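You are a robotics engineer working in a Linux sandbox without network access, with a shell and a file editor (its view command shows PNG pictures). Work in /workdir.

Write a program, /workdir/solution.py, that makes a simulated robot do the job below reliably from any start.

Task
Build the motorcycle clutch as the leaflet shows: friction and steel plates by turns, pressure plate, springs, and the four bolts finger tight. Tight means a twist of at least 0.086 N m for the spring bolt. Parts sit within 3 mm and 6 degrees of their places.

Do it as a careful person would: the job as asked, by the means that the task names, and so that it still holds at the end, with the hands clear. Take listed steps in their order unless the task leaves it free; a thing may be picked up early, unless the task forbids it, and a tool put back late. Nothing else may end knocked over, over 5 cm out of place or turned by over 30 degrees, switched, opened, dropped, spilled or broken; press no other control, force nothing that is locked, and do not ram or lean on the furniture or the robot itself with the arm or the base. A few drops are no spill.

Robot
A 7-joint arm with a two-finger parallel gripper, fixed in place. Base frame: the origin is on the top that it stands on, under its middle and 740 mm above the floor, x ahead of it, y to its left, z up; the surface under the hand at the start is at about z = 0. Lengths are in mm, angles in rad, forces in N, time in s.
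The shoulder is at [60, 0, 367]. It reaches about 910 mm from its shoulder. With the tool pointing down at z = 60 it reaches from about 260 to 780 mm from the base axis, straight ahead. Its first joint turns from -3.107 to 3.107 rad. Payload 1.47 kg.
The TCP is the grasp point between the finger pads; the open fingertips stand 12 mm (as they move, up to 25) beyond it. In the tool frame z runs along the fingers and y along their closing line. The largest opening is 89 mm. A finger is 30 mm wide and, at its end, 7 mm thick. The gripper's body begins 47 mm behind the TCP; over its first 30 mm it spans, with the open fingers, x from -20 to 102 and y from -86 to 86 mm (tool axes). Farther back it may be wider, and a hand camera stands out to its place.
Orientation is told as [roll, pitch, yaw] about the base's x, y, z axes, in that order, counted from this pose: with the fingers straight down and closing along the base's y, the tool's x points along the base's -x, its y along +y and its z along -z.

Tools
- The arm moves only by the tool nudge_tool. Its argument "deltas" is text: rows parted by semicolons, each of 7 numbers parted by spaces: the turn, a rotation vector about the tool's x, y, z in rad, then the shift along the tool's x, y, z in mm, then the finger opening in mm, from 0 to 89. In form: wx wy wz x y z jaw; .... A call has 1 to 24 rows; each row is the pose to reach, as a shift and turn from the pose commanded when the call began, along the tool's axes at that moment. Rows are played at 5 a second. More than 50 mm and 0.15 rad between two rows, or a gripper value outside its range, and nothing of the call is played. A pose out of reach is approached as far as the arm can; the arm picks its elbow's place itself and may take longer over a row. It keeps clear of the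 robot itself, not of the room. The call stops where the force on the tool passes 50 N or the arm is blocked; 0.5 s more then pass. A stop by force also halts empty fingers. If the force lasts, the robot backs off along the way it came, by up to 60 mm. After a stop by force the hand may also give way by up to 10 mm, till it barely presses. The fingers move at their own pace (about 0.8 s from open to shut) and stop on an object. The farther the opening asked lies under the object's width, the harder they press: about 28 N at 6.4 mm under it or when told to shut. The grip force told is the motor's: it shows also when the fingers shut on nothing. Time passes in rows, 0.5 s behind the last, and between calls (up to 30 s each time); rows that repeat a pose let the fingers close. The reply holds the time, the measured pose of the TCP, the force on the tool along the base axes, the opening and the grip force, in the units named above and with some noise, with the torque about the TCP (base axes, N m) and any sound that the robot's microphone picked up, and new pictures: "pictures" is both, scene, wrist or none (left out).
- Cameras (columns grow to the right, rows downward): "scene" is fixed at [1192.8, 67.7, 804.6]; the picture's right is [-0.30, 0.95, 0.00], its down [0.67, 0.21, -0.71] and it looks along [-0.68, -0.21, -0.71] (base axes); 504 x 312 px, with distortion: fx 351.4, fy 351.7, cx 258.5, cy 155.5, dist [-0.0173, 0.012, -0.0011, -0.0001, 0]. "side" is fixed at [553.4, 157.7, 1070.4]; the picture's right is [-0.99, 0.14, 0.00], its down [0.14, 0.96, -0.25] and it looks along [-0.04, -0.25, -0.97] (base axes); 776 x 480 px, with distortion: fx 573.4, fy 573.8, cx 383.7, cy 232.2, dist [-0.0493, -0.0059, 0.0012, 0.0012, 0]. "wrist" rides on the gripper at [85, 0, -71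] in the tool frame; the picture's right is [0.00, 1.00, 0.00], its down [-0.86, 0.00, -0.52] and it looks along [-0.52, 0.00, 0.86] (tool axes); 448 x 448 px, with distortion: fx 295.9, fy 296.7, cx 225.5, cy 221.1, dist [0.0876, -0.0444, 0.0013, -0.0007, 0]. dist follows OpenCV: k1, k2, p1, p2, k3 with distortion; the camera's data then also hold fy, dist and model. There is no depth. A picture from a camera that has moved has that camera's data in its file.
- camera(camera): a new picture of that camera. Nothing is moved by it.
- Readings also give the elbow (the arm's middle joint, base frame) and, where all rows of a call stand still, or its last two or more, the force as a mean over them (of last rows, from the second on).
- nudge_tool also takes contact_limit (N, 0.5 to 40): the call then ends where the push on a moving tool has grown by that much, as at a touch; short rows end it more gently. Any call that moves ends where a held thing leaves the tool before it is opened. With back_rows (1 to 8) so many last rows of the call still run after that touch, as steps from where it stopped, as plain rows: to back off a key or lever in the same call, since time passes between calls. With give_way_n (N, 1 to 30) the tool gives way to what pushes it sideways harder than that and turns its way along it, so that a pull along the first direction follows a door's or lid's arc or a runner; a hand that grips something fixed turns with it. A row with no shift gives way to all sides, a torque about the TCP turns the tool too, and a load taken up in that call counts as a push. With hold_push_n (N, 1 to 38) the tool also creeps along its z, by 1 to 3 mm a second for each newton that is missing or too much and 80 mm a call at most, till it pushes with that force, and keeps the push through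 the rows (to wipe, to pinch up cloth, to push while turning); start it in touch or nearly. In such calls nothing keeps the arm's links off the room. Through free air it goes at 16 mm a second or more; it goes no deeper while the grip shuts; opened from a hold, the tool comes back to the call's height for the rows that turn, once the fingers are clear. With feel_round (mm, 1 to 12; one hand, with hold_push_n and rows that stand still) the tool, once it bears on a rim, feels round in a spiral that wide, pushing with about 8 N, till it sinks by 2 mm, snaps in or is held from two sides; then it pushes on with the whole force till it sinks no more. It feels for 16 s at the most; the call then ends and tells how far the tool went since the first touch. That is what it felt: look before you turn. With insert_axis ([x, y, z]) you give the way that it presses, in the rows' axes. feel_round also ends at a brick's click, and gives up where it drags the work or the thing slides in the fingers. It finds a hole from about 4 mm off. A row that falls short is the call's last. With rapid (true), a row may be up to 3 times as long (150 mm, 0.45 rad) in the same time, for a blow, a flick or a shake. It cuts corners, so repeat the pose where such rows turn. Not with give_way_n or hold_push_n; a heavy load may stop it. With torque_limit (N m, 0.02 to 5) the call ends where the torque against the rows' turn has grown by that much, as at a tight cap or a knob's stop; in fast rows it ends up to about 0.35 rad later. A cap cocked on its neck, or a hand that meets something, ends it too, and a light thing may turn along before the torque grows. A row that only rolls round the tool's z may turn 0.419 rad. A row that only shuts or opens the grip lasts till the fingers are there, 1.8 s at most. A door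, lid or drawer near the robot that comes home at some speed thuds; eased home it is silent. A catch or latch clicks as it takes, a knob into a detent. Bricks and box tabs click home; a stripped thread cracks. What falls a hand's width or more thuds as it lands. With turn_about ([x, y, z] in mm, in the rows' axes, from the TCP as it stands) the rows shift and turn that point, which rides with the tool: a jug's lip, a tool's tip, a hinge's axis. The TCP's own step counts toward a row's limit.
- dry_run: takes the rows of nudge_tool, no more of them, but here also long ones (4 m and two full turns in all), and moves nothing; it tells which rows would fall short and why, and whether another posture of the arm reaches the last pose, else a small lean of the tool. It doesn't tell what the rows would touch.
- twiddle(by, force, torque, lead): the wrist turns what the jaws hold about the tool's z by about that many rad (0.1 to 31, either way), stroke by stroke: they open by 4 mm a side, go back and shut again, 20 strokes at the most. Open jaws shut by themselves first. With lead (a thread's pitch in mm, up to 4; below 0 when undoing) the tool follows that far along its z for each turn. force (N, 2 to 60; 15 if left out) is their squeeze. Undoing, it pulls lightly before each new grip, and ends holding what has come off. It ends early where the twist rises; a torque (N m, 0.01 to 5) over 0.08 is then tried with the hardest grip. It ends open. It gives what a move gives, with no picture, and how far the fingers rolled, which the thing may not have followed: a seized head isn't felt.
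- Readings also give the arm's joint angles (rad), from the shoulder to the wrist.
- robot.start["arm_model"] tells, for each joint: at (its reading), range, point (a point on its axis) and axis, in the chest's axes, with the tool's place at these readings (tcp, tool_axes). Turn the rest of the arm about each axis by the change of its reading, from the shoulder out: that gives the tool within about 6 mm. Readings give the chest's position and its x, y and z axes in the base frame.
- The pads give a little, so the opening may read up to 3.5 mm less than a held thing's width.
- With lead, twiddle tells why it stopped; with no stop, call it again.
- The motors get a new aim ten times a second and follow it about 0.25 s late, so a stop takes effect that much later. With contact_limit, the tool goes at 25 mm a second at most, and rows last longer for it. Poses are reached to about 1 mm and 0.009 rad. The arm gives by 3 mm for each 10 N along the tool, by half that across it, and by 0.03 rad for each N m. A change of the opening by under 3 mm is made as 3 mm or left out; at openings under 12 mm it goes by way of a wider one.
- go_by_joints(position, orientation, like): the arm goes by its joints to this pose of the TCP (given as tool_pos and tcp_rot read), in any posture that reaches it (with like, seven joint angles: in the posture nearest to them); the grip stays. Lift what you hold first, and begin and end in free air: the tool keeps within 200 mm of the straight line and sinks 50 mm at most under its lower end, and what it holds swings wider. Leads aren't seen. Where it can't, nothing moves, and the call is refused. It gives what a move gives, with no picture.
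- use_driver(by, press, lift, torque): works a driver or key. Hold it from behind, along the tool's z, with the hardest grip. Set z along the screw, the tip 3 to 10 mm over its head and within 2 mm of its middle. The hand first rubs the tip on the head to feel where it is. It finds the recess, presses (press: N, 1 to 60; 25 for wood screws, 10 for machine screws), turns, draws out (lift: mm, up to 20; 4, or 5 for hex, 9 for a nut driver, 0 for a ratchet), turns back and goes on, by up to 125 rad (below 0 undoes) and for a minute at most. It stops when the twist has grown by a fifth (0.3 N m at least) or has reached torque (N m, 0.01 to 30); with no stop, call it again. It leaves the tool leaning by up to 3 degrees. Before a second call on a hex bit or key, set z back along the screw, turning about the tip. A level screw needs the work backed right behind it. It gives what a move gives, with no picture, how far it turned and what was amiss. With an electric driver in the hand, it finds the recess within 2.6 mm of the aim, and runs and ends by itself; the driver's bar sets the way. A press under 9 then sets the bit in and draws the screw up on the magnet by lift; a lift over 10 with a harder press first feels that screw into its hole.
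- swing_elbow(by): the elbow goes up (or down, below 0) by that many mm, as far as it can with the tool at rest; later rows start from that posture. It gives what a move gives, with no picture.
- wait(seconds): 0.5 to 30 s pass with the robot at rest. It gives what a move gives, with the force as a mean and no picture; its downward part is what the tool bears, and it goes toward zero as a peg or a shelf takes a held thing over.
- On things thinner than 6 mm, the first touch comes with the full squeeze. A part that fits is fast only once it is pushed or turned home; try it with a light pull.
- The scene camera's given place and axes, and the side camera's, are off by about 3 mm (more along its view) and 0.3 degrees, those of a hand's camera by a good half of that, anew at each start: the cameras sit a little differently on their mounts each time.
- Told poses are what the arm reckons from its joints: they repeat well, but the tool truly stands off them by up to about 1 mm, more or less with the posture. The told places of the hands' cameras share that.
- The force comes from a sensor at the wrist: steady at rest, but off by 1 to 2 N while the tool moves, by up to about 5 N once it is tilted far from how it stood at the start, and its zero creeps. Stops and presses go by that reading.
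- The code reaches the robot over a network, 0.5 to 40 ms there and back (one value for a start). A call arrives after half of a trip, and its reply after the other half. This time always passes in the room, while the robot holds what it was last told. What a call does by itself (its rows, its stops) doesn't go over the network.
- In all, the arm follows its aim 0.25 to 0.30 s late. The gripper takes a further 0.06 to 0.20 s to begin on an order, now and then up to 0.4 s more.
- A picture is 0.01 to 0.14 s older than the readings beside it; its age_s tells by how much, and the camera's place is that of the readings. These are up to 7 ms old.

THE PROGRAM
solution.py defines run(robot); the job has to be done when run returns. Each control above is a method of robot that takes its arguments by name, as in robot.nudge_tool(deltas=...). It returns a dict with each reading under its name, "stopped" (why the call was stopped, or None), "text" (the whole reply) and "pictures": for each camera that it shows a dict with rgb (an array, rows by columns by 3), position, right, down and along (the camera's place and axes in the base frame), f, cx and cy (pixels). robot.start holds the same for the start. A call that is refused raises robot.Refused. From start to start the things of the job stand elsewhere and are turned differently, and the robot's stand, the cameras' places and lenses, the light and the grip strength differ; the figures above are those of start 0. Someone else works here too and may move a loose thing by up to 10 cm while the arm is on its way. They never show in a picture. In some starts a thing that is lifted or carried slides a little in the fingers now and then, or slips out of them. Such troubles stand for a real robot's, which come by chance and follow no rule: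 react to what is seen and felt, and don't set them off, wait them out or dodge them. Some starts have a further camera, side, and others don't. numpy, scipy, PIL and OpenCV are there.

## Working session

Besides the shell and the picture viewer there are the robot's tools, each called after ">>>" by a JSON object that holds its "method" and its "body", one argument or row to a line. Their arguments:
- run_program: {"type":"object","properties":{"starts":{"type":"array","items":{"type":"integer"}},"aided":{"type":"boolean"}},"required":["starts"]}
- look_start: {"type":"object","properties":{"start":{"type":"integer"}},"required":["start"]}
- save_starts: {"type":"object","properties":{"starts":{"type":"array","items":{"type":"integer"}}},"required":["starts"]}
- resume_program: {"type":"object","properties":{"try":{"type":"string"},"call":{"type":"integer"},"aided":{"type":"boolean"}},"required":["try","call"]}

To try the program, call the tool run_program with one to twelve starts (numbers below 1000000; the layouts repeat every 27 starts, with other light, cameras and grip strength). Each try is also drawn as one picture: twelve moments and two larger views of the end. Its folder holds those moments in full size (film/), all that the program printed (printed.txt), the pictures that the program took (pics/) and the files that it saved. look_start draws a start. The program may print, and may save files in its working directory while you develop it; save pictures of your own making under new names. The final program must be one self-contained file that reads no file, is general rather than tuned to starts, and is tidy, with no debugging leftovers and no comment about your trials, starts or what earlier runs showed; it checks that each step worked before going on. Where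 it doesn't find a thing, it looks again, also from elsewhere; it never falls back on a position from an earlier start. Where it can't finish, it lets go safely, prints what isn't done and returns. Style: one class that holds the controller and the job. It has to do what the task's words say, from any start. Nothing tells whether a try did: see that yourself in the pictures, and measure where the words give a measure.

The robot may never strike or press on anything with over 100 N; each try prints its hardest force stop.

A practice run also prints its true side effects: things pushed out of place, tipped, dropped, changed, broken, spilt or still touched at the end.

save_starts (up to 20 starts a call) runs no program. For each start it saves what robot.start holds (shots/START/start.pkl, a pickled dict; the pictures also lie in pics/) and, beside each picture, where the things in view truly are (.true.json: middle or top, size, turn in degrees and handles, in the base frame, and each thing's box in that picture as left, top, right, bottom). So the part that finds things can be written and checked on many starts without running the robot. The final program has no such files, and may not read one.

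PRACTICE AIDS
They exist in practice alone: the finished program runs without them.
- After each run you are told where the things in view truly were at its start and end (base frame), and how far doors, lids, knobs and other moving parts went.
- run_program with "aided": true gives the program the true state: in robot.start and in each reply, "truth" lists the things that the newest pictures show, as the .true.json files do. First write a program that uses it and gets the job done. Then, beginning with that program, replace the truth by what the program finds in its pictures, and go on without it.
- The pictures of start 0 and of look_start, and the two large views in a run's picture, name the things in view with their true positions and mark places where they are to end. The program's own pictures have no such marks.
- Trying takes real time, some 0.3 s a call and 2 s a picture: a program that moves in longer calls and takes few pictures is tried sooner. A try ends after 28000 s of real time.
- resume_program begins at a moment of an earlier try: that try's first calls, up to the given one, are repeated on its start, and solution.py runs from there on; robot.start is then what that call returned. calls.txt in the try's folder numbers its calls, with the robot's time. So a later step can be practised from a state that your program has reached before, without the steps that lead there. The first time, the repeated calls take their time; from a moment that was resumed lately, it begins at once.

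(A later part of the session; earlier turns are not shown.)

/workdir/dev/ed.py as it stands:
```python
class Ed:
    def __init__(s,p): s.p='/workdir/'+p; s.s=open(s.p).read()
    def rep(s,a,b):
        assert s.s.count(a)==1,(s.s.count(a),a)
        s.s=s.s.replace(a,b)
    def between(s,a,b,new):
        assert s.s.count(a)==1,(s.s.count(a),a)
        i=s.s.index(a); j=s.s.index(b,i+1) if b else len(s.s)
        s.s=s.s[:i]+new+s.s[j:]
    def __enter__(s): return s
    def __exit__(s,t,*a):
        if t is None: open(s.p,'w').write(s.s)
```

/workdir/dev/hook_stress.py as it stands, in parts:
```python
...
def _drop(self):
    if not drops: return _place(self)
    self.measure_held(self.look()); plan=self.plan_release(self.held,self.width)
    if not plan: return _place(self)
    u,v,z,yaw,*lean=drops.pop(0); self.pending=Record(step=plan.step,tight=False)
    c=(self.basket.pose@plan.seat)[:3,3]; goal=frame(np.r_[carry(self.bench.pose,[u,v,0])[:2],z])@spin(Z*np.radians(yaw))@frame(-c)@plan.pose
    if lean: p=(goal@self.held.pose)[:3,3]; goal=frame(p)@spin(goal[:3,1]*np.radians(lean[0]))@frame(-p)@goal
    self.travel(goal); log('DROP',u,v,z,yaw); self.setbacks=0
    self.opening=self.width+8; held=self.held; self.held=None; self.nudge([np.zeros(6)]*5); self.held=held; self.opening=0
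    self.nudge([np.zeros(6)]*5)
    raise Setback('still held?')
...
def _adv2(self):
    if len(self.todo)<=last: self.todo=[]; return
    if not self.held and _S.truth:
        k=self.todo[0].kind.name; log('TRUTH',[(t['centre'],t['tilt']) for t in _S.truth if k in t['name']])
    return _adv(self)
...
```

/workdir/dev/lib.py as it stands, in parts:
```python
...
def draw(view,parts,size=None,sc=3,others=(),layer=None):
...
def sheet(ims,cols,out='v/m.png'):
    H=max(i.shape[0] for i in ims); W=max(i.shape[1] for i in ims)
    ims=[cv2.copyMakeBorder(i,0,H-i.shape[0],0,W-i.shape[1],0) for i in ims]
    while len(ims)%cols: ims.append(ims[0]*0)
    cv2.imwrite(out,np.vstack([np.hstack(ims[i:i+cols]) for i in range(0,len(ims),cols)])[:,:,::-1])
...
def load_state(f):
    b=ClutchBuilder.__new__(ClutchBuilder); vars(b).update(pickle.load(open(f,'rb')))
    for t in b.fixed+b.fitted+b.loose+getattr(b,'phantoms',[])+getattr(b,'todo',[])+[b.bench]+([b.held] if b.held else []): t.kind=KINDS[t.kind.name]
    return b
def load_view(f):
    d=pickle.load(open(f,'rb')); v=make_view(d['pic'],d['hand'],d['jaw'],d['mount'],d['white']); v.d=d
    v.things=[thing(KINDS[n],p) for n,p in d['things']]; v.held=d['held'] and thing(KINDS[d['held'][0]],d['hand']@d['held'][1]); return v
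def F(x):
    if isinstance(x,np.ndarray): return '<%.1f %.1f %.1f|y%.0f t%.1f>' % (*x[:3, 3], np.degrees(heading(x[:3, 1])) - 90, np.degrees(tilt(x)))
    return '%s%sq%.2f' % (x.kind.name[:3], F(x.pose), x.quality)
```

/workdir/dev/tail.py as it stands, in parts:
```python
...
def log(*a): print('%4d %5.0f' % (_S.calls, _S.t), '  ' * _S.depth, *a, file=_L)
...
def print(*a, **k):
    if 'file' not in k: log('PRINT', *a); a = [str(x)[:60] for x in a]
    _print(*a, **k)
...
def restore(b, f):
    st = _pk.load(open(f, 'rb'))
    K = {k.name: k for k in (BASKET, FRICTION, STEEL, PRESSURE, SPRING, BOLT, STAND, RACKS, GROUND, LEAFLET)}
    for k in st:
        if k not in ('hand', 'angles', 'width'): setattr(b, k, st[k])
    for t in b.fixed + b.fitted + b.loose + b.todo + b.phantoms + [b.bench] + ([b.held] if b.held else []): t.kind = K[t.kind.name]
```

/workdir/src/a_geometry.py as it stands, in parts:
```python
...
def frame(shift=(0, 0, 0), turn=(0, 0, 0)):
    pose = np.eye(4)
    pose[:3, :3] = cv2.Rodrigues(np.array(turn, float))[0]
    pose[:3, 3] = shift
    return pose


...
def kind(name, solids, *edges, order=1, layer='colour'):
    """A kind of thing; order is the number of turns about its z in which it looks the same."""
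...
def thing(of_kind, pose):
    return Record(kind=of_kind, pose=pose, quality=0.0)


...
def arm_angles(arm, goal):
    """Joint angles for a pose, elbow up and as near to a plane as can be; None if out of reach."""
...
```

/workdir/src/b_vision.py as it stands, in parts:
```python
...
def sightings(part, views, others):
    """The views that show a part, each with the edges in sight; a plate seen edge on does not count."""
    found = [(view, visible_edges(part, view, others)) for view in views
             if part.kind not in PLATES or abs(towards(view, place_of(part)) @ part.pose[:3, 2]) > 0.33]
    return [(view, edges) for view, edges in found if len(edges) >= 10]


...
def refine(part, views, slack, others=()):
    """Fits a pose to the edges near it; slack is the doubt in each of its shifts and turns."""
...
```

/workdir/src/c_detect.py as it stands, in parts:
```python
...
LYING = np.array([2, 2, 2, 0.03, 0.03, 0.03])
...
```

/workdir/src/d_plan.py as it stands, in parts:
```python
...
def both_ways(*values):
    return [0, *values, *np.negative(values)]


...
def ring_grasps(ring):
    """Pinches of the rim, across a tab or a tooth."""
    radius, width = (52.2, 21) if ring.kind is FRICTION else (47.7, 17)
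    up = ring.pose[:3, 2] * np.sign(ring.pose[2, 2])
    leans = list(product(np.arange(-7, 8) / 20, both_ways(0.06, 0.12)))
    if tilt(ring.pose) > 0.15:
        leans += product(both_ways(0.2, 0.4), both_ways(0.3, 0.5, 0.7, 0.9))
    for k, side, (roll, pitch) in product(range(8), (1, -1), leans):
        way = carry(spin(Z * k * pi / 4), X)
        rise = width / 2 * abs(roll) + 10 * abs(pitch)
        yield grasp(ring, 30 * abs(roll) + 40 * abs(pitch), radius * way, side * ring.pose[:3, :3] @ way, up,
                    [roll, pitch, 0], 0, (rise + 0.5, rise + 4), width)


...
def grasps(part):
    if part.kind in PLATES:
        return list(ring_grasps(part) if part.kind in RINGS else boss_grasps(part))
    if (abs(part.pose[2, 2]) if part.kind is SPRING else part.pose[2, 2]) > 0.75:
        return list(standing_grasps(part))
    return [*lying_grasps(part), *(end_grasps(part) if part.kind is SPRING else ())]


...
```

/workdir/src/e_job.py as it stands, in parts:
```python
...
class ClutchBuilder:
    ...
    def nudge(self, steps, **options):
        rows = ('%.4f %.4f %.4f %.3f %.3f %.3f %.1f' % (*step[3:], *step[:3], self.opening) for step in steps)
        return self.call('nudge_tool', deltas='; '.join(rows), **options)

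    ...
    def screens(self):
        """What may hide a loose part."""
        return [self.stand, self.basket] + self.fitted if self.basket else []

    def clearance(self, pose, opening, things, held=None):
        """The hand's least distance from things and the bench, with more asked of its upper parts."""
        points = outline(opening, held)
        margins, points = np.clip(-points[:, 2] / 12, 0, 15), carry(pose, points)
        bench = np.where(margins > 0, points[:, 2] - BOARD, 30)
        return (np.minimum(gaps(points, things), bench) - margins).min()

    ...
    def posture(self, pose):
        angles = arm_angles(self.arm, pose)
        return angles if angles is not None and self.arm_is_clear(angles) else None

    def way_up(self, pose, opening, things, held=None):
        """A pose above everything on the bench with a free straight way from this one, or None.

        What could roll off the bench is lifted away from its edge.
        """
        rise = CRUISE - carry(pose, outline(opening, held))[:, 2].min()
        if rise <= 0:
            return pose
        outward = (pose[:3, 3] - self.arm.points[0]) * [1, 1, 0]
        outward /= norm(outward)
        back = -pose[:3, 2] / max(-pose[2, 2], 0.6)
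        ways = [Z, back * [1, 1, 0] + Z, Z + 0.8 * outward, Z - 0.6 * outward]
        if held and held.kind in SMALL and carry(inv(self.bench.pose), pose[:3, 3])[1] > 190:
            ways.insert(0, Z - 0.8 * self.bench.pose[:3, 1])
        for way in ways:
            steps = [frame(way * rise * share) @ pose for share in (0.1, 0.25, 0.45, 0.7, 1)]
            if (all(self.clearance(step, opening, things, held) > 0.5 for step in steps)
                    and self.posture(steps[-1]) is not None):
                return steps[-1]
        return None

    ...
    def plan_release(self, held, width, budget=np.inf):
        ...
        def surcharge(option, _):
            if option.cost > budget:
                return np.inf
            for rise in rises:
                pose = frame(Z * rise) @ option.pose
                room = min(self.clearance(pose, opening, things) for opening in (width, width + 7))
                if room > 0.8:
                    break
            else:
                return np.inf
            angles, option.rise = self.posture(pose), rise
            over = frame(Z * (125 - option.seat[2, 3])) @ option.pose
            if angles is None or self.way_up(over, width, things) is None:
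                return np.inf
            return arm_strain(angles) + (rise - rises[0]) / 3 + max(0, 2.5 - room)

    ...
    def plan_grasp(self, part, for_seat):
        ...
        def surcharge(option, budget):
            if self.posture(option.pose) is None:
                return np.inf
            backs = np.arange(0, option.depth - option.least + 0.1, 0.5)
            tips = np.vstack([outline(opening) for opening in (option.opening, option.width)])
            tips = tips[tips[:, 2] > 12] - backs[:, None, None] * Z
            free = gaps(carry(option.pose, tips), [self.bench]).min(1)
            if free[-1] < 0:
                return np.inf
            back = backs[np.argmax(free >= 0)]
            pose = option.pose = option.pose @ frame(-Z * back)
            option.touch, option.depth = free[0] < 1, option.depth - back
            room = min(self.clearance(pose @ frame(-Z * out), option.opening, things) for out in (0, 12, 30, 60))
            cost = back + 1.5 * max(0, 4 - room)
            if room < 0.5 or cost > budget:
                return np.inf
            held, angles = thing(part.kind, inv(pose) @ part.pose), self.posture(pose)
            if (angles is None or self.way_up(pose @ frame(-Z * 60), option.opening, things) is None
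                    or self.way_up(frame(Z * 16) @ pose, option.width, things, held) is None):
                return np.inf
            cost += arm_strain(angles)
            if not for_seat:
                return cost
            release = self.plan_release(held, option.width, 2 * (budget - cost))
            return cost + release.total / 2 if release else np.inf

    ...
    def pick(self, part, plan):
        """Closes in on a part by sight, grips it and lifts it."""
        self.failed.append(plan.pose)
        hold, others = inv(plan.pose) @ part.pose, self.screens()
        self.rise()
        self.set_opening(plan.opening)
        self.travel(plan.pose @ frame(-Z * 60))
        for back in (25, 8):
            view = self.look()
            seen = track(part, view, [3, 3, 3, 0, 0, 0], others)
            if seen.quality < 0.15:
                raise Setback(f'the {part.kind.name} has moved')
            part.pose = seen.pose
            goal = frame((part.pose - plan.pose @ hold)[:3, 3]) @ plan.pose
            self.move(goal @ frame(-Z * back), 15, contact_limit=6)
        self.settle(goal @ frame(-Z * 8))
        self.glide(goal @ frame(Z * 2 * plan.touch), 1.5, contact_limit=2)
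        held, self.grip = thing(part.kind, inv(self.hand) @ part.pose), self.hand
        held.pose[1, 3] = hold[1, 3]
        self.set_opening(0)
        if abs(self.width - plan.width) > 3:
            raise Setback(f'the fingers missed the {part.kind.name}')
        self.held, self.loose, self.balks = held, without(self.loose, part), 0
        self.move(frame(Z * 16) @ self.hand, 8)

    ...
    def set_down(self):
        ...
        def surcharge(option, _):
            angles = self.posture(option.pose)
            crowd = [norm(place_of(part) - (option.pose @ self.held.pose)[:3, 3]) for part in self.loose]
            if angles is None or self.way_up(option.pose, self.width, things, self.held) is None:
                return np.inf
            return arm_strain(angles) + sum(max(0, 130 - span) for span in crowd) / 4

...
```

```bash
cd /workdir; dev/lg 031 160 | grep -v "measure_held\|=====\|plan_release" | head -90
```

```text
   7   368  search_for  [fri<595.5 -246.6 17.5|y-0 t0.6>q0.48 fri<417.6 -148.3 46.9|y-170 t46.0>q0.52] (17s)
  11   398  inspect fri<417.6 -148.4 47.1|y-171 t45.9>q0.62  
  11   398  plan_grasp   (6s)
  11   398  plan_grasp   (6s)
  11   398  PRINT Setback: there is no way to take the friction plate.
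  11   398  TRUTH [([478.0, -101.0, 51.0], 0), ([595.0, -246.0, 18.0], 0), ([479.0, -101.0, 55.0], 0), ([418.0, -148.0, 46.0], 46)]
  15   417  search_for  [fri<595.5 -246.6 17.5|y-0 t0.6>q0.48 fri<417.5 -147.7 47.6|y-171 t45.9>q0.50] (17s)
  19   442  inspect fri<417.7 -148.3 47.1|y-170 t45.9>q0.59  
  19   442  plan_grasp   (6s)
  19   442  plan_grasp   (6s)
  19   442  PRINT Setback: there is no way to take the friction plate.
  19   442  TRUTH [([478.0, -101.0, 51.0], 0), ([595.0, -246.0, 18.0], 0), ([479.0, -101.0, 55.0], 0), ([418.0, -148.0, 46.0], 46)]
  23   461  search_for  [fri<595.5 -246.6 17.5|y-0 t0.6>q0.48 fri<417.5 -148.0 47.2|y-171 t45.9>q0.49] (16s)
  27   487  inspect fri<417.6 -148.4 46.7|y-171 t45.9>q0.60  
  27   487  plan_grasp   (6s)
  27   487  plan_grasp   (6s)
  27   487  PRINT Setback: there is no way to take the friction plate.
  27   487  TRUTH [([478.0, -101.0, 51.0], 0), ([595.0, -246.0, 18.0], 0), ([479.0, -101.0, 55.0], 0), ([418.0, -148.0, 46.0], 46)]
  31   505  search_for  [fri<595.5 -246.6 17.5|y-0 t0.6>q0.48 fri<417.5 -147.6 47.7|y-171 t46.0>q0.50] (16s)
  35   530  inspect fri<417.7 -148.4 47.0|y-170 t46.0>q0.60  
  35   530  plan_grasp   (6s)
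  35   530  plan_grasp   (6s)
  35   530  PRINT Setback: there is no way to take the friction plate.
  35   530  TRUTH [([478.0, -101.0, 51.0], 0), ([595.0, -246.0, 18.0], 0), ([479.0, -101.0, 55.0], 0), ([418.0, -148.0, 46.0], 46)]
  39   548  search_for  [fri<595.5 -246.6 17.5|y-0 t0.6>q0.48 fri<417.6 -147.6 47.2|y-171 t45.9>q0.49] (16s)
  43   573  inspect fri<417.6 -148.5 46.9|y-171 t45.9>q0.60  
  43   573  plan_grasp   (6s)
  43   573  plan_grasp   (6s)
  43   573  PRINT Setback: there is no way to take the friction plate.
  43   573  TRUTH [([478.0, -101.0, 51.0], 0), ([595.0, -246.0, 18.0], 0), ([479.0, -101.0, 55.0], 0), ([418.0, -148.0, 46.0], 46)]
  47   592  search_for  [fri<595.5 -246.6 17.5|y-0 t0.6>q0.48 fri<417.7 -148.0 47.1|y-171 t45.7>q0.50] (17s)
  51   618  inspect fri<417.7 -148.3 46.9|y-171 t46.0>q0.59  
  51   618  plan_grasp   (6s)
  51   618  plan_grasp   (6s)
  51   618  PRINT Setback: there is no way to take the friction plate.
  51   618  TRUTH [([478.0, -101.0, 51.0], 0), ([595.0, -246.0, 18.0], 0), ([479.0, -101.0, 55.0], 0), ([418.0, -148.0, 46.0], 46)]
  55   636  search_for  [fri<595.5 -246.6 17.5|y-0 t0.6>q0.48 fri<417.5 -147.8 47.9|y-171 t46.0>q0.49] (16s)
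  59   661  inspect fri<417.6 -148.4 47.0|y-170 t45.9>q0.60  
  59   661  plan_grasp   (5s)
  59   661  plan_grasp   (6s)
  59   661  PRINT Setback: there is no way to take the friction plate.
  59   661  PRINT Not fitted: friction plate, steel plate, friction plate, pressure plate, spring, spring, spring, spring, bolt, bolt, bolt, bolt
```

```bash
cd /workdir; cat > dev/t23.py <<'EOF'
exec(open('/workdir/dev/lib.py').read())
import sys, collections
b=load_state(glob.glob('runs/%s*/state%s.pkl'%(sys.argv[1],sys.argv[2]))[0])
V=[load_view(glob.glob('runs/%s*/v%03d.pkl'%(sys.argv[1],int(k)))[0]) for k in sys.argv[3:]]
part=max([t for t in V[0].things if t.kind is b.todo[0].kind and not any(norm(t.pose-f.pose)<.01 for f in b.fitted)],key=urgency)
part=refine(part,V,LYING,b.screens()); print(F(part))
things=[t for t in b.things() if norm(t.pose[:3,3]-part.pose[:3,3])>10]
C=collections.Counter(); best=[]
for o in grasps(part):
    if b.posture(o.pose) is None: C['posture']+=1; continue
    r=[min(b.clearance(o.pose@frame(-Z*out),o.opening,[t]) for out in (0,12,30,60)) for t in things]
    k=np.argmin(r); C[things[k].kind.name if r[k]<.5 else 'ok']+=1; best.append((r[k],things[k].kind.name,F(o.pose),round(o.cost,1),b.way_up(o.pose@frame(-Z*60),o.opening,things) is not None,b.way_up(frame(Z*16)@o.pose,o.width,things,thing(part.kind,inv(o.pose)@part.pose)) is not None))
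print(C); best.sort(key=lambda x:-x[0])
for x in best[:12]: print(x)
sheet([draw(v,[part],sc=1.5) for v in V],2)
EOF
python3 dev/t23.py 031 11 4 5
```

```text
fri<417.3 -147.7 47.7|y-170 t46.1>q0.55
Counter({'posture': 1824, 'room of the leaflet': 54, 'basket': 39, 'ok': 3})
(np.float64(3.147771297801519), 'basket', '<449.7 -183.6 77.1|y-130 t1.1>', np.float64(40.0), True, False)
(np.float64(1.3670843020007553), 'basket', '<448.0 -182.1 78.9|y-134 t11.4>', np.float64(34.0), True, False)
(np.float64(0.8405929168264841), 'basket', '<450.7 -182.5 74.9|y-132 t11.8>', np.float64(48.0), True, False)
(np.float64(-0.515030443524207), 'basket', '<445.9 -180.1 80.3|y-138 t22.0>', np.float64(28.0), True, False)
(np.float64(-0.749245805578088), 'basket', '<449.7 -181.0 76.8|y-135 t15.7>', np.float64(42.0), True, False)
(np.float64(-2.379010802267455), 'basket', '<448.3 -179.0 78.2|y-138 t24.0>', np.float64(36.0), True, False)
(np.float64(-2.644977895802384), 'basket', '<450.4 -144.8 94.9|y-91 t26.2>', np.float64(32.0), True, False)
(np.float64(-2.7916392284807188), 'basket', '<449.5 -146.9 97.1|y-88 t22.1>', np.float64(24.0), True, False)
(np.float64(-2.9411902712166693), 'basket', '<404.9 -97.3 70.1|y-176 t16.0>', np.float64(26.0), True, False)
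(np.float64(-2.9415023784483907), 'basket', '<452.6 -143.2 90.1|y-95 t41.3>', np.float64(48.0), True, False)
(np.float64(-2.9553878804273666), 'basket', '<447.3 -144.3 95.6|y-90 t35.8>', np.float64(26.0), True, False)
(np.float64(-2.9723293892202136), 'basket', '<451.5 -143.6 92.5|y-93 t33.1>', np.float64(40.0), True, False)
```

View /workdir/v/m.png

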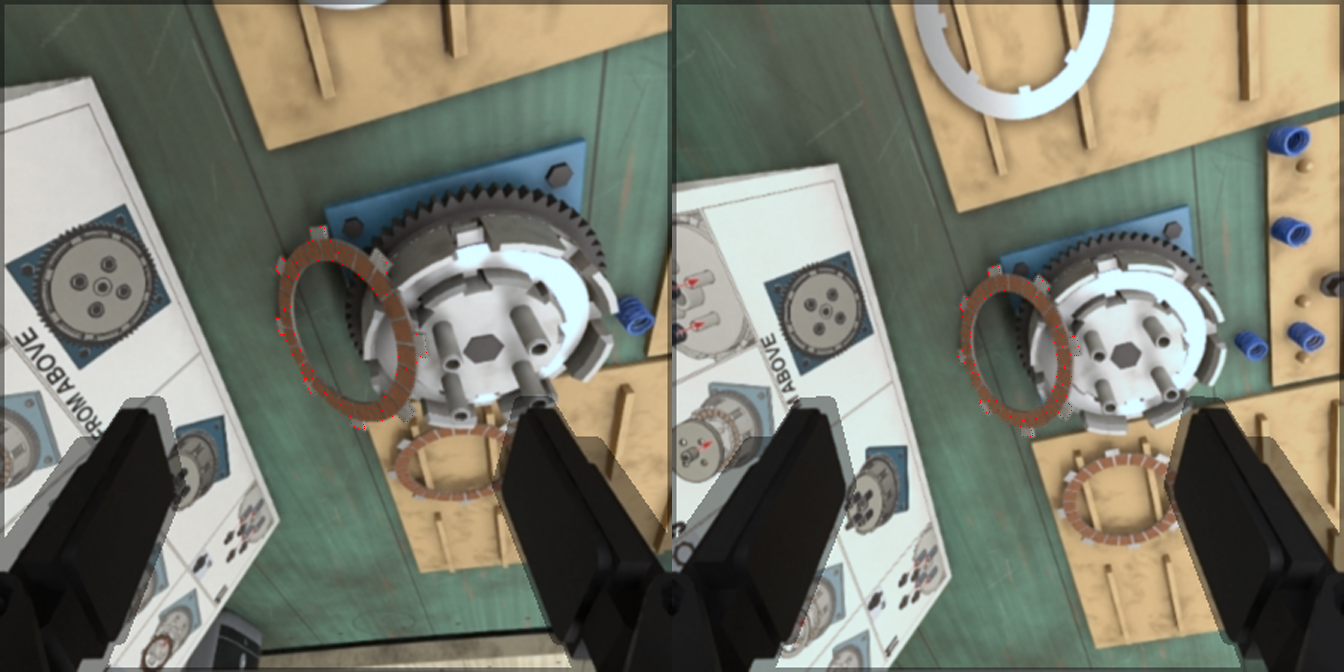

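```bash
cd /workdir; cat > /tmp/e.py <<'EOF'
exec(open('/workdir/dev/ed.py').read())
with Ed('src/d_plan.py') as e:
    e.rep("product(both_ways(0.2, 0.4), both_ways(0.3, 0.5, 0.7, 0.9))","product(both_ways(0.15, 0.3, 0.45), both_ways(0.3, 0.45, 0.6, 0.75, 0.9))")
with Ed('src/e_job.py') as e:
    e.rep('''        for way in ways:
''','''        enough = min(0.5, self.clearance(pose, opening, things, held) - 0.5)
        for way in ways:
''')
    e.rep("things, held) > 0.5 for step in steps","things, held) > enough for step in steps")
    e.rep('''            if angles is None or self.way_up(option.pose, self.width, things, self.held) is None:
                return np.inf
''','''            if (angles is None or self.clearance(option.pose, self.width, things, self.held) < 1
                    or self.way_up(option.pose, self.width, things, self.held) is None):
                return np.inf
''')
    e.rep('''            if angles is None or self.way_up(over, width, things) is None:
''','''            if angles is None or self.clearance(over, width, things) < 0.5 or self.way_up(over, width, things) is None:
''')
EOF
python3 /tmp/e.py; dev/mk
```

```text
(no output)
```

>>> {"method": "resume_program", "body": {
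  "try": "030_start47",
  "call": 232,
  "aided": true
}}

```text
start 47: the program ran to its end; ended at 656 s after 96 calls; force stops 0; side effects: none; picture: runs/032_start47/film.png
truly, at the start (base frame, mm): friction plate middle [708.0, -133.0, 18.0], turned 135.0 degrees; steel plate middle [438.0, 137.0, 17.0], turned 137.0 degrees; friction plate middle [595.0, -246.0, 18.0], turned 135.0 degrees; steel plate middle [316.0, 33.0, 17.0], turned 129.0 degrees; friction plate middle [818.0, -243.0, 18.0], turned 135.0 degrees; steel plate middle [342.0, 232.0, 17.0], turned 135.0 degrees; friction plate middle [705.0, -356.0, 18.0], turned 135.0 degrees; pressure plate middle [228.0, 133.0, 18.0], turned 134.0 degrees; clutch spring middle [615.0, -37.0, 17.0], turned 128.0 degrees; clutch spring middle [589.0, -64.0, 11.0], turned 160.0 degrees; clutch spring middle [546.0, 17.0, 17.0], turned 131.0 degrees; clutch spring middle [502.0, 57.0, 17.0], turned 144.0 degrees; spring bolt middle [713.0, -6.0, 9.0], turned -49.0 degrees; spring bolt middle [600.0, 4.0, 17.0], turned -113.0 degrees; spring bolt middle [610.0, 83.0, 11.0], turned 71.0 degrees; spring bolt middle [510.0, 190.0, 11.0], turned -26.0 degrees
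truly, at the end (base frame, mm): friction plate middle [478.0, -101.0, 51.0], turned 45.0 degrees; steel plate middle [479.0, -101.0, 53.0], turned 45.0 degrees; friction plate middle [595.0, -246.0, 18.0], turned 135.0 degrees; steel plate middle [316.0, 33.0, 17.0], turned 129.0 degrees; friction plate middle [479.0, -101.0, 55.0], turned 45.0 degrees; steel plate middle [478.0, -102.0, 58.0], turned 46.0 degrees; friction plate middle [418.0, -148.0, 46.0], turned 0.0 degrees; pressure plate middle [228.0, 133.0, 18.0], turned 134.0 degrees; clutch spring middle [615.0, -37.0, 17.0], turned 128.0 degrees; clutch spring middle [589.0, -64.0, 11.0], turned 160.0 degrees; clutch spring middle [546.0, 17.0, 17.0], turned 131.0 degrees; clutch spring middle [502.0, 57.0, 17.0], turned 144.0 degrees; spring bolt middle [713.0, -6.0, 9.0], turned -49.0 degrees; spring bolt middle [600.0, 4.0, 17.0], turned -113.0 degrees; spring bolt middle [610.0, 83.0, 11.0], turned 71.0 degrees; spring bolt middle [510.0, 190.0, 11.0], turned -26.0 degrees
Setback: the friction plate has moved.
Setback: the friction plate has moved.
Setback: the friction plate has moved.
Setback: the friction plate has moved.
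Setback: the friction plate has moved.
Setback: the friction plate has moved.
Setback: the friction plate has moved.
Not fitted: friction plate, steel plate, friction plate, pressure plate,
fitted 4 real 270
```

```bash
cd /workdir; cat > dev/sl <<'EOF'
#!/bin/sh
# short log
/workdir/dev/lg $1 ${2:-150} | grep -v "measure_held\|=====\|plan_release\|POSTURE\|  place  \|RAISED" | sed 's/cost=.* width=[0-9]* opening=[0-9]* //; s/stopped in row \([0-9]*\): the force on the tool changed by as much a/touch\1/; s/\.0,/,/g; s/\.0\]/]/g; s/^ *\([0-9]*\) *[0-9]* */\1 /' | uniq -f1
EOF
chmod +x dev/sl; dev/sl 032 | head -90
```

```text
7 search_for  [fri<595.5 -246.6 17.5|y-0 t0.6>q0.48 fri<417.4 -148.4 47.3|y-138 t46.0>q0.52] (15s)
11 inspect fri<417.5 -148.3 47.3|y-138 t46.0>q0.62  
11 plan_grasp   (8s)
11 plan_grasp {pose=<446.5 -183.0 79.8|y-134 t15.4> touch=False total=32.82}  (5s)
17 PRINT Setback: the friction plate has moved.
17 TRUTH [([595, -246, 18], 0), ([479, -101, 55], 0), ([418, -148, 46], 46)]
24 inspect fri<417.6 -148.4 46.4|y-138 t45.8>q0.59  
24 plan_grasp   (9s)
24 plan_grasp {pose=<446.7 -183.0 78.9|y-134 t15.3> touch=False total=40.80}  (6s)
30 PRINT Setback: the friction plate has moved.
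30 TRUTH [([595, -246, 18], 0), ([479, -101, 55], 0), ([418, -148, 46], 46)]
37 inspect fri<417.7 -148.4 46.7|y-138 t45.9>q0.60  
37 plan_grasp   (8s)
37 plan_grasp {pose=<446.9 -183.1 79.1|y-134 t15.3> touch=False total=48.89}  (7s)
43 PRINT Setback: the friction plate has moved.
43 TRUTH [([595, -246, 18], 0), ([479, -101, 55], 0), ([418, -148, 46], 46)]
50 inspect fri<417.4 -148.4 47.0|y-138 t46.0>q0.60  
50 plan_grasp   (9s)
50 plan_grasp {pose=<446.5 -183.1 79.6|y-134 t15.4> touch=False total=56.60}  (8s)
56 PRINT Setback: the friction plate has moved.
56 TRUTH [([595, -246, 18], 0), ([479, -101, 55], 0), ([418, -148, 46], 46)]
63 inspect fri<417.7 -148.6 47.0|y-138 t46.0>q0.60  
63 plan_grasp   (9s)
63 plan_grasp {pose=<446.7 -183.2 79.5|y-134 t15.4> touch=False total=64.66}  (8s)
69 PRINT Setback: the friction plate has moved.
69 TRUTH [([595, -246, 18], 0), ([479, -101, 55], 0), ([418, -148, 46], 46)]
76 inspect fri<417.6 -148.4 47.2|y-138 t46.0>q0.59  
76 plan_grasp   (10s)
76 plan_grasp {pose=<446.7 -183.0 79.8|y-134 t15.4> touch=False total=72.84}  (8s)
82 PRINT Setback: the friction plate has moved.
82 TRUTH [([595, -246, 18], 0), ([479, -101, 55], 0), ([418, -148, 46], 46)]
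89 inspect fri<417.7 -148.4 46.9|y-138 t45.9>q0.59  
89 plan_grasp   (9s)
89 plan_grasp {pose=<446.8 -183.0 79.4|y-134 t15.4> touch=False total=80.99}  (8s)
95 PRINT Setback: the friction plate has moved.
96 PRINT Not fitted: friction plate, steel plate, friction plate, pressure plate, spring, spring, spring, spring, bolt, bolt, bolt, bolt
```

```bash
cd /workdir; cat > /tmp/e.py <<'EOF'
exec(open('/workdir/dev/ed.py').read())
with Ed('src/e_job.py') as e:
    e.rep("            if seen.quality < 0.15:\n","            if seen.quality < 0.15 and sightings(part, [view], others):\n")
EOF
python3 /tmp/e.py; dev/mk; cat dev/resume.txt; ls dev/hook.py
```

```text
030_start47 88 2 (0,0,104,20) (70,0,125,0) (12,5,125,0) (0,70,125,0) (-25,0,125,0)  (-75,30,125,0)
dev/hook.py
```

>>> {"method": "resume_program", "body": {
  "try": "030_start47",
  "call": 232,
  "aided": true
}}

```text
start 47: the program ran to its end; ended at 744 s after 156 calls; force stops 0; side effects: none; picture: runs/033_start47/film.png
truly, at the start (base frame, mm): friction plate middle [708.0, -133.0, 18.0], turned 135.0 degrees; steel plate middle [438.0, 137.0, 17.0], turned 137.0 degrees; friction plate middle [595.0, -246.0, 18.0], turned 135.0 degrees; steel plate middle [316.0, 33.0, 17.0], turned 129.0 degrees; friction plate middle [818.0, -243.0, 18.0], turned 135.0 degrees; steel plate middle [342.0, 232.0, 17.0], turned 135.0 degrees; friction plate middle [705.0, -356.0, 18.0], turned 135.0 degrees; pressure plate middle [228.0, 133.0, 18.0], turned 134.0 degrees; clutch spring middle [615.0, -37.0, 17.0], turned 128.0 degrees; clutch spring middle [589.0, -64.0, 11.0], turned 160.0 degrees; clutch spring middle [546.0, 17.0, 17.0], turned 131.0 degrees; clutch spring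 middle [502.0, 57.0, 17.0], turned 144.0 degrees; spring bolt middle [713.0, -6.0, 9.0], turned -49.0 degrees; spring bolt middle [600.0, 4.0, 17.0], turned -113.0 degrees; spring bolt middle [610.0, 83.0, 11.0], turned 71.0 degrees; spring bolt middle [510.0, 190.0, 11.0], turned -26.0 degrees
truly, at the end (base frame, mm): friction plate middle [478.0, -101.0, 51.0], turned 45.0 degrees; steel plate middle [479.0, -101.0, 53.0], turned 45.0 degrees; friction plate middle [595.0, -246.0, 18.0], turned 135.0 degrees; steel plate middle [316.0, 33.0, 17.0], turned 129.0 degrees; friction plate middle [479.0, -101.0, 55.0], turned 45.0 degrees; steel plate middle [478.0, -102.0, 58.0], turned 46.0 degrees; friction plate middle [552.0, -114.0, 48.0], turned -131.0 degrees; pressure plate middle [228.0, 133.0, 18.0], turned 134.0 degrees; clutch spring middle [615.0, -37.0, 17.0], turned 128.0 degrees; clutch spring middle [591.0, -62.0, 11.0], turned 161.0 degrees; clutch spring middle [546.0, 17.0, 17.0], turned 131.0 degrees; clutch spring middle [502.0, 57.0, 17.0], turned 144.0 degrees; spring bolt middle [713.0, -6.0, 9.0], turned -49.0 degrees; spring bolt middle [600.0, 4.0, 17.0], turned -113.0 degrees; spring bolt middle [610.0, 83.0, 11.0], turned 71.0 degrees; spring bolt middle [510.0, 190.0, 11.0], turned -26.0 degrees
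Setback: the friction plate slipped out of the fingers.
Setback: the friction plate slipped out of the fingers.
Setback: the friction plate is not in its seat.
Setback: the friction plate slipped out of the fingers.
Setback: a move fell short: None.
Setback: a move fell short: None.
Setback: a move fell short: None.
Setback: a move fell short: None.
Setback: a move fell short: None.
Setback: a move fell short: None.
Setback: a move fell short: None.
Not fitted: friction plate, steel plate, friction plate, pressure plate,
fitted 4 real 327
```

```bash
cd /workdir; dev/sl 033 | head -90
```

```text
7 search_for  [fri<595.5 -246.6 17.5|y-0 t0.6>q0.48 fri<417.7 -148.2 46.7|y-170 t45.8>q0.52] (14s)
11 inspect fri<417.3 -148.1 47.4|y-170 t46.0>q0.62  
11 plan_grasp   (8s)
11 plan_grasp {pose=<446.3 -182.8 80.0|y-134 t15.4> touch=False total=32.88}  (5s)
22 pick  [21.10 fri<3.5 -51.6 21.0|y40 t36.0>q0.00 [-0.5  0.3  0.   2.6  0.2 -0.  -1.4]] 
27 * nudge_tool stopped in row 4: the held thing left the tool; the commande [393, 235.3, 52.1] F [0.9, -0.1, -0.1] w 0.0 
27 PRINT Setback: the friction plate slipped out of the fingers.
27 TRUTH [([595, -246, 18], 0), ([479, -101, 55], 0), ([337, 243, 18], 0)]
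34 search_for  [fri<595.5 -246.6 17.5|y-0 t0.6>q0.48 fri<337.1 243.5 17.8|y-17 t0.2>q0.58] 
36 inspect fri<337.1 243.3 18.6|y-17 t0.5>q0.67  
36 plan_grasp {pose=<388.3 270.3 36.5|y-62 t17.4> touch=True total=18.67}  (10s)
45 * nudge_tool touch7 [388.7, 271.4, 35.9] F [0.2, -0.7, 0.4] w 27.1 
47 pick  [21.10 fri<0.2 -49.9 34.0|y-46 t17.5>q0.00 [ 0.6  0.6  0.1  2.1  0.   0.8 -1.4]] 
51 DROP 0 0 104 20
53 PRINT Setback: the friction plate slipped out of the fingers.
53 TRUTH [([595, -246, 18], 0), ([479, -101, 55], 0), ([477, -100, 74], 0)]
61 sight_fitted fri<476.7 -99.9 75.0|y-205 t0.2>q0.70 v16 
61 PRINT Setback: the friction plate is not in its seat.
61 TRUTH [([478, -101, 51], 0), ([595, -246, 18], 0), ([479, -101, 55], 0), ([477, -100, 74], 0)]
65 inspect fri<476.6 -99.6 74.6|y-205 t0.3>q0.62  
65 plan_grasp {pose=<427.5 -76.7 94.7|y-115 t5.5> touch=False total=11.47}  (4s)
76 pick  [21.10 fri<-0.1 51.9 24.8|y-270 t5.7>q0.00 [-0.2  0.1  0.   2.7 -0.1  0.2 -1.2]] 
80 DROP 70 0 125 0
82 PRINT Setback: the friction plate slipped out of the fingers.
82 TRUTH [([478, -101, 51], 0), ([595, -246, 18], 0), ([479, -101, 55], 0), ([552, -114, 48], 49)]
93 search_for  [fri<595.5 -246.6 17.5|y-0 t0.6>q0.48 fri<553.1 -117.5 53.5|y-10 t49.2>q0.55] (50s)
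97 inspect fri<552.1 -114.2 48.8|y-10 t48.7>q0.69  
97 plan_grasp {pose=<575.1 -68.1 71.0|y-190 t45.3> touch=False total=6.35}  
100 PRINT Setback: a move fell short: None.
100 TRUTH [([478, -101, 51], 0), ([595, -246, 18], 0), ([479, -101, 55], 0), ([552, -114, 48], 49)]
107 inspect fri<552.3 -114.6 49.2|y-10 t48.8>q0.60  
107 plan_grasp {pose=<555.4 -170.0 56.0|y-190 t42.1> touch=False total=8.80}  
110 PRINT Setback: a move fell short: None.
110 TRUTH [([478, -101, 51], 0), ([595, -246, 18], 0), ([479, -101, 55], 0), ([552, -114, 48], 49)]
116 inspect fri<552.3 -114.7 49.8|y-10 t48.8>q0.63  
116 plan_grasp {pose=<574.1 -68.5 72.3|y-190 t42.1> touch=False total=15.32}  (5s)
119 PRINT Setback: a move fell short: None.
119 TRUTH [([478, -101, 51], 0), ([595, -246, 18], 0), ([479, -101, 55], 0), ([552, -114, 48], 49)]
125 inspect fri<552.5 -114.7 49.7|y-10 t48.8>q0.63  
125 plan_grasp {pose=<555.7 -170.0 56.6|y-10 t42.1> touch=False total=15.48}  (4s)
128 PRINT Setback: a move fell short: None.
128 TRUTH [([478, -101, 51], 0), ([595, -246, 18], 0), ([479, -101, 55], 0), ([552, -114, 48], 49)]
134 inspect fri<551.8 -114.0 48.7|y-10 t48.7>q0.58  
134 plan_grasp {pose=<555.0 -169.4 55.5|y-190 t42.0> touch=False total=18.02}  (5s)
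137 PRINT Setback: a move fell short: None.
137 TRUTH [([478, -101, 51], 0), ([595, -246, 18], 0), ([479, -101, 55], 0), ([552, -114, 48], 49)]
143 inspect fri<552.1 -114.8 49.6|y-11 t48.8>q0.60  
143 plan_grasp {pose=<574.0 -68.7 72.3|y-191 t42.1> touch=False total=23.56}  (6s)
146 PRINT Setback: a move fell short: None.
146 TRUTH [([478, -101, 51], 0), ([595, -246, 18], 0), ([479, -101, 55], 0), ([552, -114, 48], 49)]
152 inspect fri<552.3 -114.7 49.4|y-10 t48.8>q0.60  
152 plan_grasp {pose=<555.4 -170.1 56.2|y-10 t42.1> touch=False total=23.86}  (6s)
155 PRINT Setback: a move fell short: None.
156 PRINT Not fitted: friction plate, steel plate, friction plate, pressure plate, spring, spring, spring, spring, bolt, bolt, bolt, bolt
```

```bash
cd /workdir; sed -n '25,27p;98,100p;108,110p' runs/033_start47/c.txt | cut -c1-330; dev/lg 033 | grep -A1 -B1 POSTURE | sed -n 1,12p | cut -c1-200
```

```text
25 glide move nudge_tool  0.0000 0.0000 0.0000 10.748 28.314 -110.426 0.0 {} -> [445.9, -183.8, 210.7] [0.251, 0.096, -2.32] F [0.4, -0.6, -0.5] w 21.1 None
26 swing travel go_by_joints  {'position': [391.64110543019683, 235.2980138005292, 165.8153003331867]} -> [391.4, 235.7, 165.7] [-0.122, -0.536, -1.71] F [0.1, -0.6, -0.4] w 21.1 None
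27 glide move nudge_tool  -0.0041 -0.0001 0.0004 57.847 12.231 97.335 0.0 {} -> [393.0, 235.3, 52.1] [-0.114, -0.541, -1.707] F [0.9, -0.1, -0.1] w 0.0 stopped in row 4: the held thing left the tool; the commanded pose is now the measured one
98 set_opening pick nudge_tool  0.0000 0.0000 0.0000 0.000 0.000 0.000 27.0 {} -> [615.4, -80.9, 195.3] [0.004, -0.149, -2.622] F [0.1, -0.8, -0.7] w 27.1 None
99 swing travel go_by_joints  {'position': [581.5672028798699, -77.06982861994541, 170.0586148410132]} -> [582.0, -76.7, 170.4] [-0.216, -0.766, 3.113] F [1.0, -0.9, -1.1] w 27.1 None
100 glide move nudge_tool  -0.0017 -0.0013 0.0038 63.834 8.146 16.575 27.0 {} -> [583.4, -77.3, 165.0] [-0.216, -0.764, 3.115] F [0.7, -0.6, -0.6] w 27.1 None
108 set_opening pick nudge_tool  0.0000 0.0000 0.0000 0.000 0.000 0.000 27.0 {} -> [516.2, -176.1, 190.7] [-0.004, -0.152, 1.051] F [0.2, -0.5, -0.8] w 26.8 None
109 swing travel go_by_joints  {'position': [555.7085670923188, -171.05649227545248, 166.47932514041065]} -> [555.9, -170.9, 166.5] [-0.203, -0.71, 3.089] F [0.4, -0.3, -0.7] w 26.8 None
110 glide move nudge_tool  -0.0024 -0.0013 -0.0018 71.670 15.947 22.589 27.0 {} -> [570.5, -175.9, 136.8] [-0.203, -0.71, 3.091] F [0.2, -0.2, -0.7] w 26.8 None
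```

```bash
cd /workdir; cat > dev/hook.py <<'EOF'
import glob
restore(b,glob.glob('/workdir/runs/033*/state93.pkl')[0] if 0 else glob.glob('/workdir/runs/033*/state100.pkl')[0])
log(np.round(b.angles,2).tolist(), np.round(b.arm.limits,2).tolist())
goal=b.hand@frame([63.8,8.1,16.6]); log(np.round(arm_angles(b.arm,goal),2).tolist())
r=b.robot.r.dry_run(deltas='0 0 0 21 3 5 27; 0 0 0 42 6 10 27; 0 0 0 63 8 16 27'); log(r['text'] if isinstance(r,dict) else r)
r=b.nudge([np.r_[21,3,5,0,0,0]*k for k in (1,2,3)]); log(r['text'][:900])
EOF
dev/mk
```

```text
(no output)
```

>>> {"method": "resume_program", "body": {
  "try": "033_start47",
  "call": 331
}}

```text
start 47: the program ran to its end; ended at 614 s after 0 calls; force stops 0; side effects: none; picture: runs/034_start47/film.png
truly, at the start (base frame, mm): friction plate middle [708.0, -133.0, 18.0], turned 135.0 degrees; steel plate middle [438.0, 137.0, 17.0], turned 137.0 degrees; friction plate middle [595.0, -246.0, 18.0], turned 135.0 degrees; steel plate middle [316.0, 33.0, 17.0], turned 129.0 degrees; friction plate middle [818.0, -243.0, 18.0], turned 135.0 degrees; steel plate middle [342.0, 232.0, 17.0], turned 135.0 degrees; friction plate middle [705.0, -356.0, 18.0], turned 135.0 degrees; pressure plate middle [228.0, 133.0, 18.0], turned 134.0 degrees; clutch spring middle [615.0, -37.0, 17.0], turned 128.0 degrees; clutch spring middle [589.0, -64.0, 11.0], turned 160.0 degrees; clutch spring middle [546.0, 17.0, 17.0], turned 131.0 degrees; clutch spring middle [502.0, 57.0, 17.0], turned 144.0 degrees; spring bolt middle [713.0, -6.0, 9.0], turned -49.0 degrees; spring bolt middle [600.0, 4.0, 17.0], turned -113.0 degrees; spring bolt middle [610.0, 83.0, 11.0], turned 71.0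 degrees; spring bolt middle [510.0, 190.0, 11.0], turned -26.0 degrees
truly, at the end (base frame, mm): friction plate middle [478.0, -101.0, 51.0], turned 45.0 degrees; steel plate middle [479.0, -101.0, 53.0], turned 45.0 degrees; friction plate middle [595.0, -246.0, 18.0], turned 135.0 degrees; steel plate middle [316.0, 33.0, 17.0], turned 129.0 degrees; friction plate middle [479.0, -101.0, 55.0], turned 45.0 degrees; steel plate middle [478.0, -102.0, 58.0], turned 46.0 degrees; friction plate middle [373.0, 266.0, 15.0], turned 18.0 degrees; pressure plate middle [228.0, 133.0, 18.0], turned 134.0 degrees; clutch spring middle [615.0, -37.0, 17.0], turned 128.0 degrees; clutch spring middle [589.0, -64.0, 11.0], turned 160.0 degrees; clutch spring middle [546.0, 17.0, 17.0], turned 131.0 degrees; clutch spring middle [502.0, 57.0, 17.0], turned 144.0 degrees; spring bolt middle [713.0, -6.0, 9.0], turned -49.0 degrees; spring bolt middle [600.0, 4.0, 17.0], turned -113.0 degrees; spring bolt middle [610.0, 83.0, 11.0], turned 71.0 degrees; spring bolt middle [510.0, 190.0, 11.0], turned -26.0 degrees
CRASH umeric.py", line 46, in _wrapit
    result = getattr(arr, method)(*args, **kwds)
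TypeError: unsupported operand type(s) for *: 'NoneType' and 'float'

fitted 4 real 116
```

```bash
cd /workdir; cat runs/034*/log.txt | cut -c1-900
```

```text
   0     0  [-0.2, 1.26, 0.01, 0.57, 0.1, 2.1, -0.06] [[-3.05, -2.02, -3.05, -0.05, -3.05, -1.66, -3.05], [3.05, 2.06, 3.05, 3.16, 3.05, 3.11, 3.05]]
Traceback (most recent call last):
  File "solution.py", line 1543, in run
    if _os.path.exists('/workdir/dev/hook.py'): globals()['b'] = b; exec(open('/workdir/dev/hook.py').read(), globals())
                                                                    ~~~~^^^^^^^^^^^^^^^^^^^^^^^^^^^^^^^^^^^^^^^^^^^^^^^^
  File "<string>", line 4, in <module>
TypeError: unsupported operand type(s) for *: 'NoneType' and 'float'
```

```bash
cd /workdir; cat > /tmp/e.py <<'EOF'
exec(open('/workdir/dev/ed.py').read())
with Ed('src/e_job.py') as e:
    e.rep('''            held, angles = thing(part.kind, inv(pose) @ part.pose), self.posture(pose)
            if (angles is None or self.way_up(pose @ frame(-Z * 60), option.opening, things) is None
''','''            held, angles, before = thing(part.kind, inv(pose) @ part.pose), self.posture(pose), pose @ frame(-Z * 60)
            if (angles is None or self.posture(before) is None or self.way_up(before, option.opening, things) is None
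''')
EOF
python3 /tmp/e.py; cp dev/hook_stress.py dev/hook.py
sed -i "s/log('TRUTH',\[(t\['centre'\],t\['tilt'\]) for t in _S.truth if k in t\['name'\]\])/globals().get('_dropped') and log('TRUTH',[(t['centre'],t['tilt']) for t in _S.truth if k in t['name']]); globals()['_dropped']=0/; s/self.setbacks=0$/self.setbacks=0; globals()['_dropped']=1/" dev/hook_stress.py; cp dev/hook_stress.py dev/hook.py
echo "028_start47 129 1 (0,0,104,20) (70,0,125,0) (12,5,125,0) (0,70,125,0) (-25,0,125,0) (0,0,104,-12) (-75,30,125,0) (5,-12,125,10) (0,40,125,0)" > dev/resume.txt; dev/mk
```

```text
(no output)
```

>>> {"method": "resume_program", "body": {
  "try": "028_start47",
  "call": 129,
  "aided": true
}}

```text
start 47: the program ran to its end; ended at 501 s after 128 calls; force stops 0; side effects: none; picture: runs/035_start47/film.png
truly, at the start (base frame, mm): friction plate middle [708.0, -133.0, 18.0], turned 135.0 degrees; steel plate middle [438.0, 137.0, 17.0], turned 137.0 degrees; friction plate middle [595.0, -246.0, 18.0], turned 135.0 degrees; steel plate middle [316.0, 33.0, 17.0], turned 129.0 degrees; friction plate middle [818.0, -243.0, 18.0], turned 135.0 degrees; steel plate middle [342.0, 232.0, 17.0], turned 135.0 degrees; friction plate middle [705.0, -356.0, 18.0], turned 135.0 degrees; pressure plate middle [228.0, 133.0, 18.0], turned 134.0 degrees; clutch spring middle [615.0, -37.0, 17.0], turned 128.0 degrees; clutch spring middle [589.0, -64.0, 11.0], turned 160.0 degrees; clutch spring middle [546.0, 17.0, 17.0], turned 131.0 degrees; clutch spring middle [502.0, 57.0, 17.0], turned 144.0 degrees; spring bolt middle [713.0, -6.0, 9.0], turned -49.0 degrees; spring bolt middle [600.0, 4.0, 17.0], turned -113.0 degrees; spring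 bolt middle [610.0, 83.0, 11.0], turned 71.0 degrees; spring bolt middle [510.0, 190.0, 11.0], turned -26.0 degrees
truly, at the end (base frame, mm): friction plate middle [478.0, -101.0, 51.0], turned 45.0 degrees; steel plate middle [479.0, -101.0, 53.0], turned 45.0 degrees; friction plate middle [595.0, -246.0, 18.0], turned 135.0 degrees; steel plate middle [316.0, 33.0, 17.0], turned 129.0 degrees; friction plate middle [479.0, -101.0, 55.0], turned 45.0 degrees; steel plate middle [478.0, -100.0, 71.0], turned 73.0 degrees; friction plate middle [705.0, -356.0, 18.0], turned 135.0 degrees; pressure plate middle [228.0, 133.0, 18.0], turned 134.0 degrees; clutch spring middle [615.0, -37.0, 17.0], turned 128.0 degrees; clutch spring middle [589.0, -64.0, 11.0], turned 160.0 degrees; clutch spring middle [546.0, 17.0, 17.0], turned 131.0 degrees; clutch spring middle [502.0, 57.0, 17.0], turned 144.0 degrees; spring bolt middle [713.0, -6.0, 9.0], turned -49.0 degrees; spring bolt middle [600.0, 4.0, 17.0], turned -113.0 degrees; spring bolt middle [610.0, 83.0, 11.0], turned 71.0 degrees; spring bolt middle [510.0, 190.0, 11.0], turned -26.0 degrees
Setback: the steel plate slipped out of the fingers.
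Setback: the steel plate is not in its seat.
Setback: the steel plate is not in its seat.
Setback: the steel plate is not in its seat.
Setback: the steel plate is not in its seat.
Setback: the steel plate is not in its seat.
Setback: the steel plate is not in its seat.
Setback: the steel plate is not in its seat.
Not fitted: steel plate, friction plate, steel plate, friction plate, pr
fitted 3 real 360
```

```bash
cd /workdir; dev/sl 035 | grep -v "slipped out\|not in its seat" | head -90
```

```text
2 inspect ste<341.7 231.4 18.5|y0 t0.3>q0.65  
2 plan_grasp {pose=<307.8 264.9 39.6|y-135 t0.3> touch=False total=3.66}  
13 pick  [17.20 ste<-0.6 47.7 20.7|y-135 t0.2>q0.00 [ 0.6  0.4  0.2  2.6 -0.3  0.2  0.3]] 
17 DROP 0 0 104 20
19 TRUTH [([479, -101, 53], 0), ([316, 33, 17], 0), ([478, -100, 71], 0)]
26 sight_fitted ste<478.5 -100.5 71.8|y-202 t0.5>q0.58 v6 
30 inspect ste<478.6 -100.4 71.5|y-202 t0.4>q0.53  
30 plan_grasp   (8s)
34 * nudge_tool stopped in row 12: the force on the tool changed by as much  [461.3, -59.7, 95] F [0.8, -0.2, 0.3] w 0.0 
36 coax  <447.4 -70.0 134.1|y-135 t0.2> 
43 sight_fitted ste<477.8 -100.5 71.5|y-247 t0.1>q0.61 v10 
47 inspect ste<477.6 -100.1 71.4|y-247 t0.2>q0.56  
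47 plan_grasp   (8s)
51 * nudge_tool stopped in row 11: the force on the tool changed by as much  [461.2, -59.3, 95.5] F [0.5, -0.2, 0.3] w 0.0 
53 coax  <447.3 -70.1 134.8|y-135 t0.4> 
60 sight_fitted ste<478.2 -100.4 71.7|y-243 t0.6>q0.62 v14 
64 inspect ste<478.0 -100.1 71.2|y-243 t0.6>q0.55  
64 plan_grasp   (8s)
68 * nudge_tool stopped in row 13: the force on the tool changed by as much  [458.3, -61.1, 94.9] F [0.4, -0.1, 0.7] w 0.0 
70 coax  <447.8 -70.1 134.3|y-135 t0.3> 
77 sight_fitted ste<478.1 -100.3 71.7|y-242 t0.5>q0.62 v18 
81 inspect ste<477.9 -100.1 71.0|y-243 t0.7>q0.55  
81 plan_grasp   (8s)
85 * nudge_tool stopped in row 11: the force on the tool changed by as much  [457.8, -61.2, 95] F [0.4, -0.4, 0.4] w 0.0 
87 coax  <448.1 -69.7 134.3|y-135 t0.5> 
94 sight_fitted ste<477.8 -100.5 71.8|y-243 t0.2>q0.60 v22 
98 inspect ste<477.6 -100.4 71.1|y-243 t0.4>q0.54  
98 plan_grasp   (7s)
102 * nudge_tool stopped in row 12: the force on the tool changed by as much  [457.9, -60.7, 95.1] F [0, -0.3, 0.1] w 0.0 
104 coax  <447.5 -69.2 134.3|y-135 t0.2> 
111 sight_fitted ste<478.2 -100.4 71.7|y-242 t0.6>q0.63 v26 
115 inspect ste<477.9 -100.2 71.1|y-242 t0.8>q0.55  
115 plan_grasp   (8s)
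119 * nudge_tool stopped in row 13: the force on the tool changed by as much  [457.8, -61.4, 94.7] F [0.2, -0.7, 0.3] w 0.0 
121 coax  <448.0 -70.6 134.4|y-135 t0.2> 
128 sight_fitted ste<478.1 -100.4 71.7|y-242 t0.6>q0.63 v30 
128 PRINT Not fitted: steel plate, friction plate, steel plate, friction plate, pressure plate, spring, spring, spring, spring, bolt, bolt, bo
```

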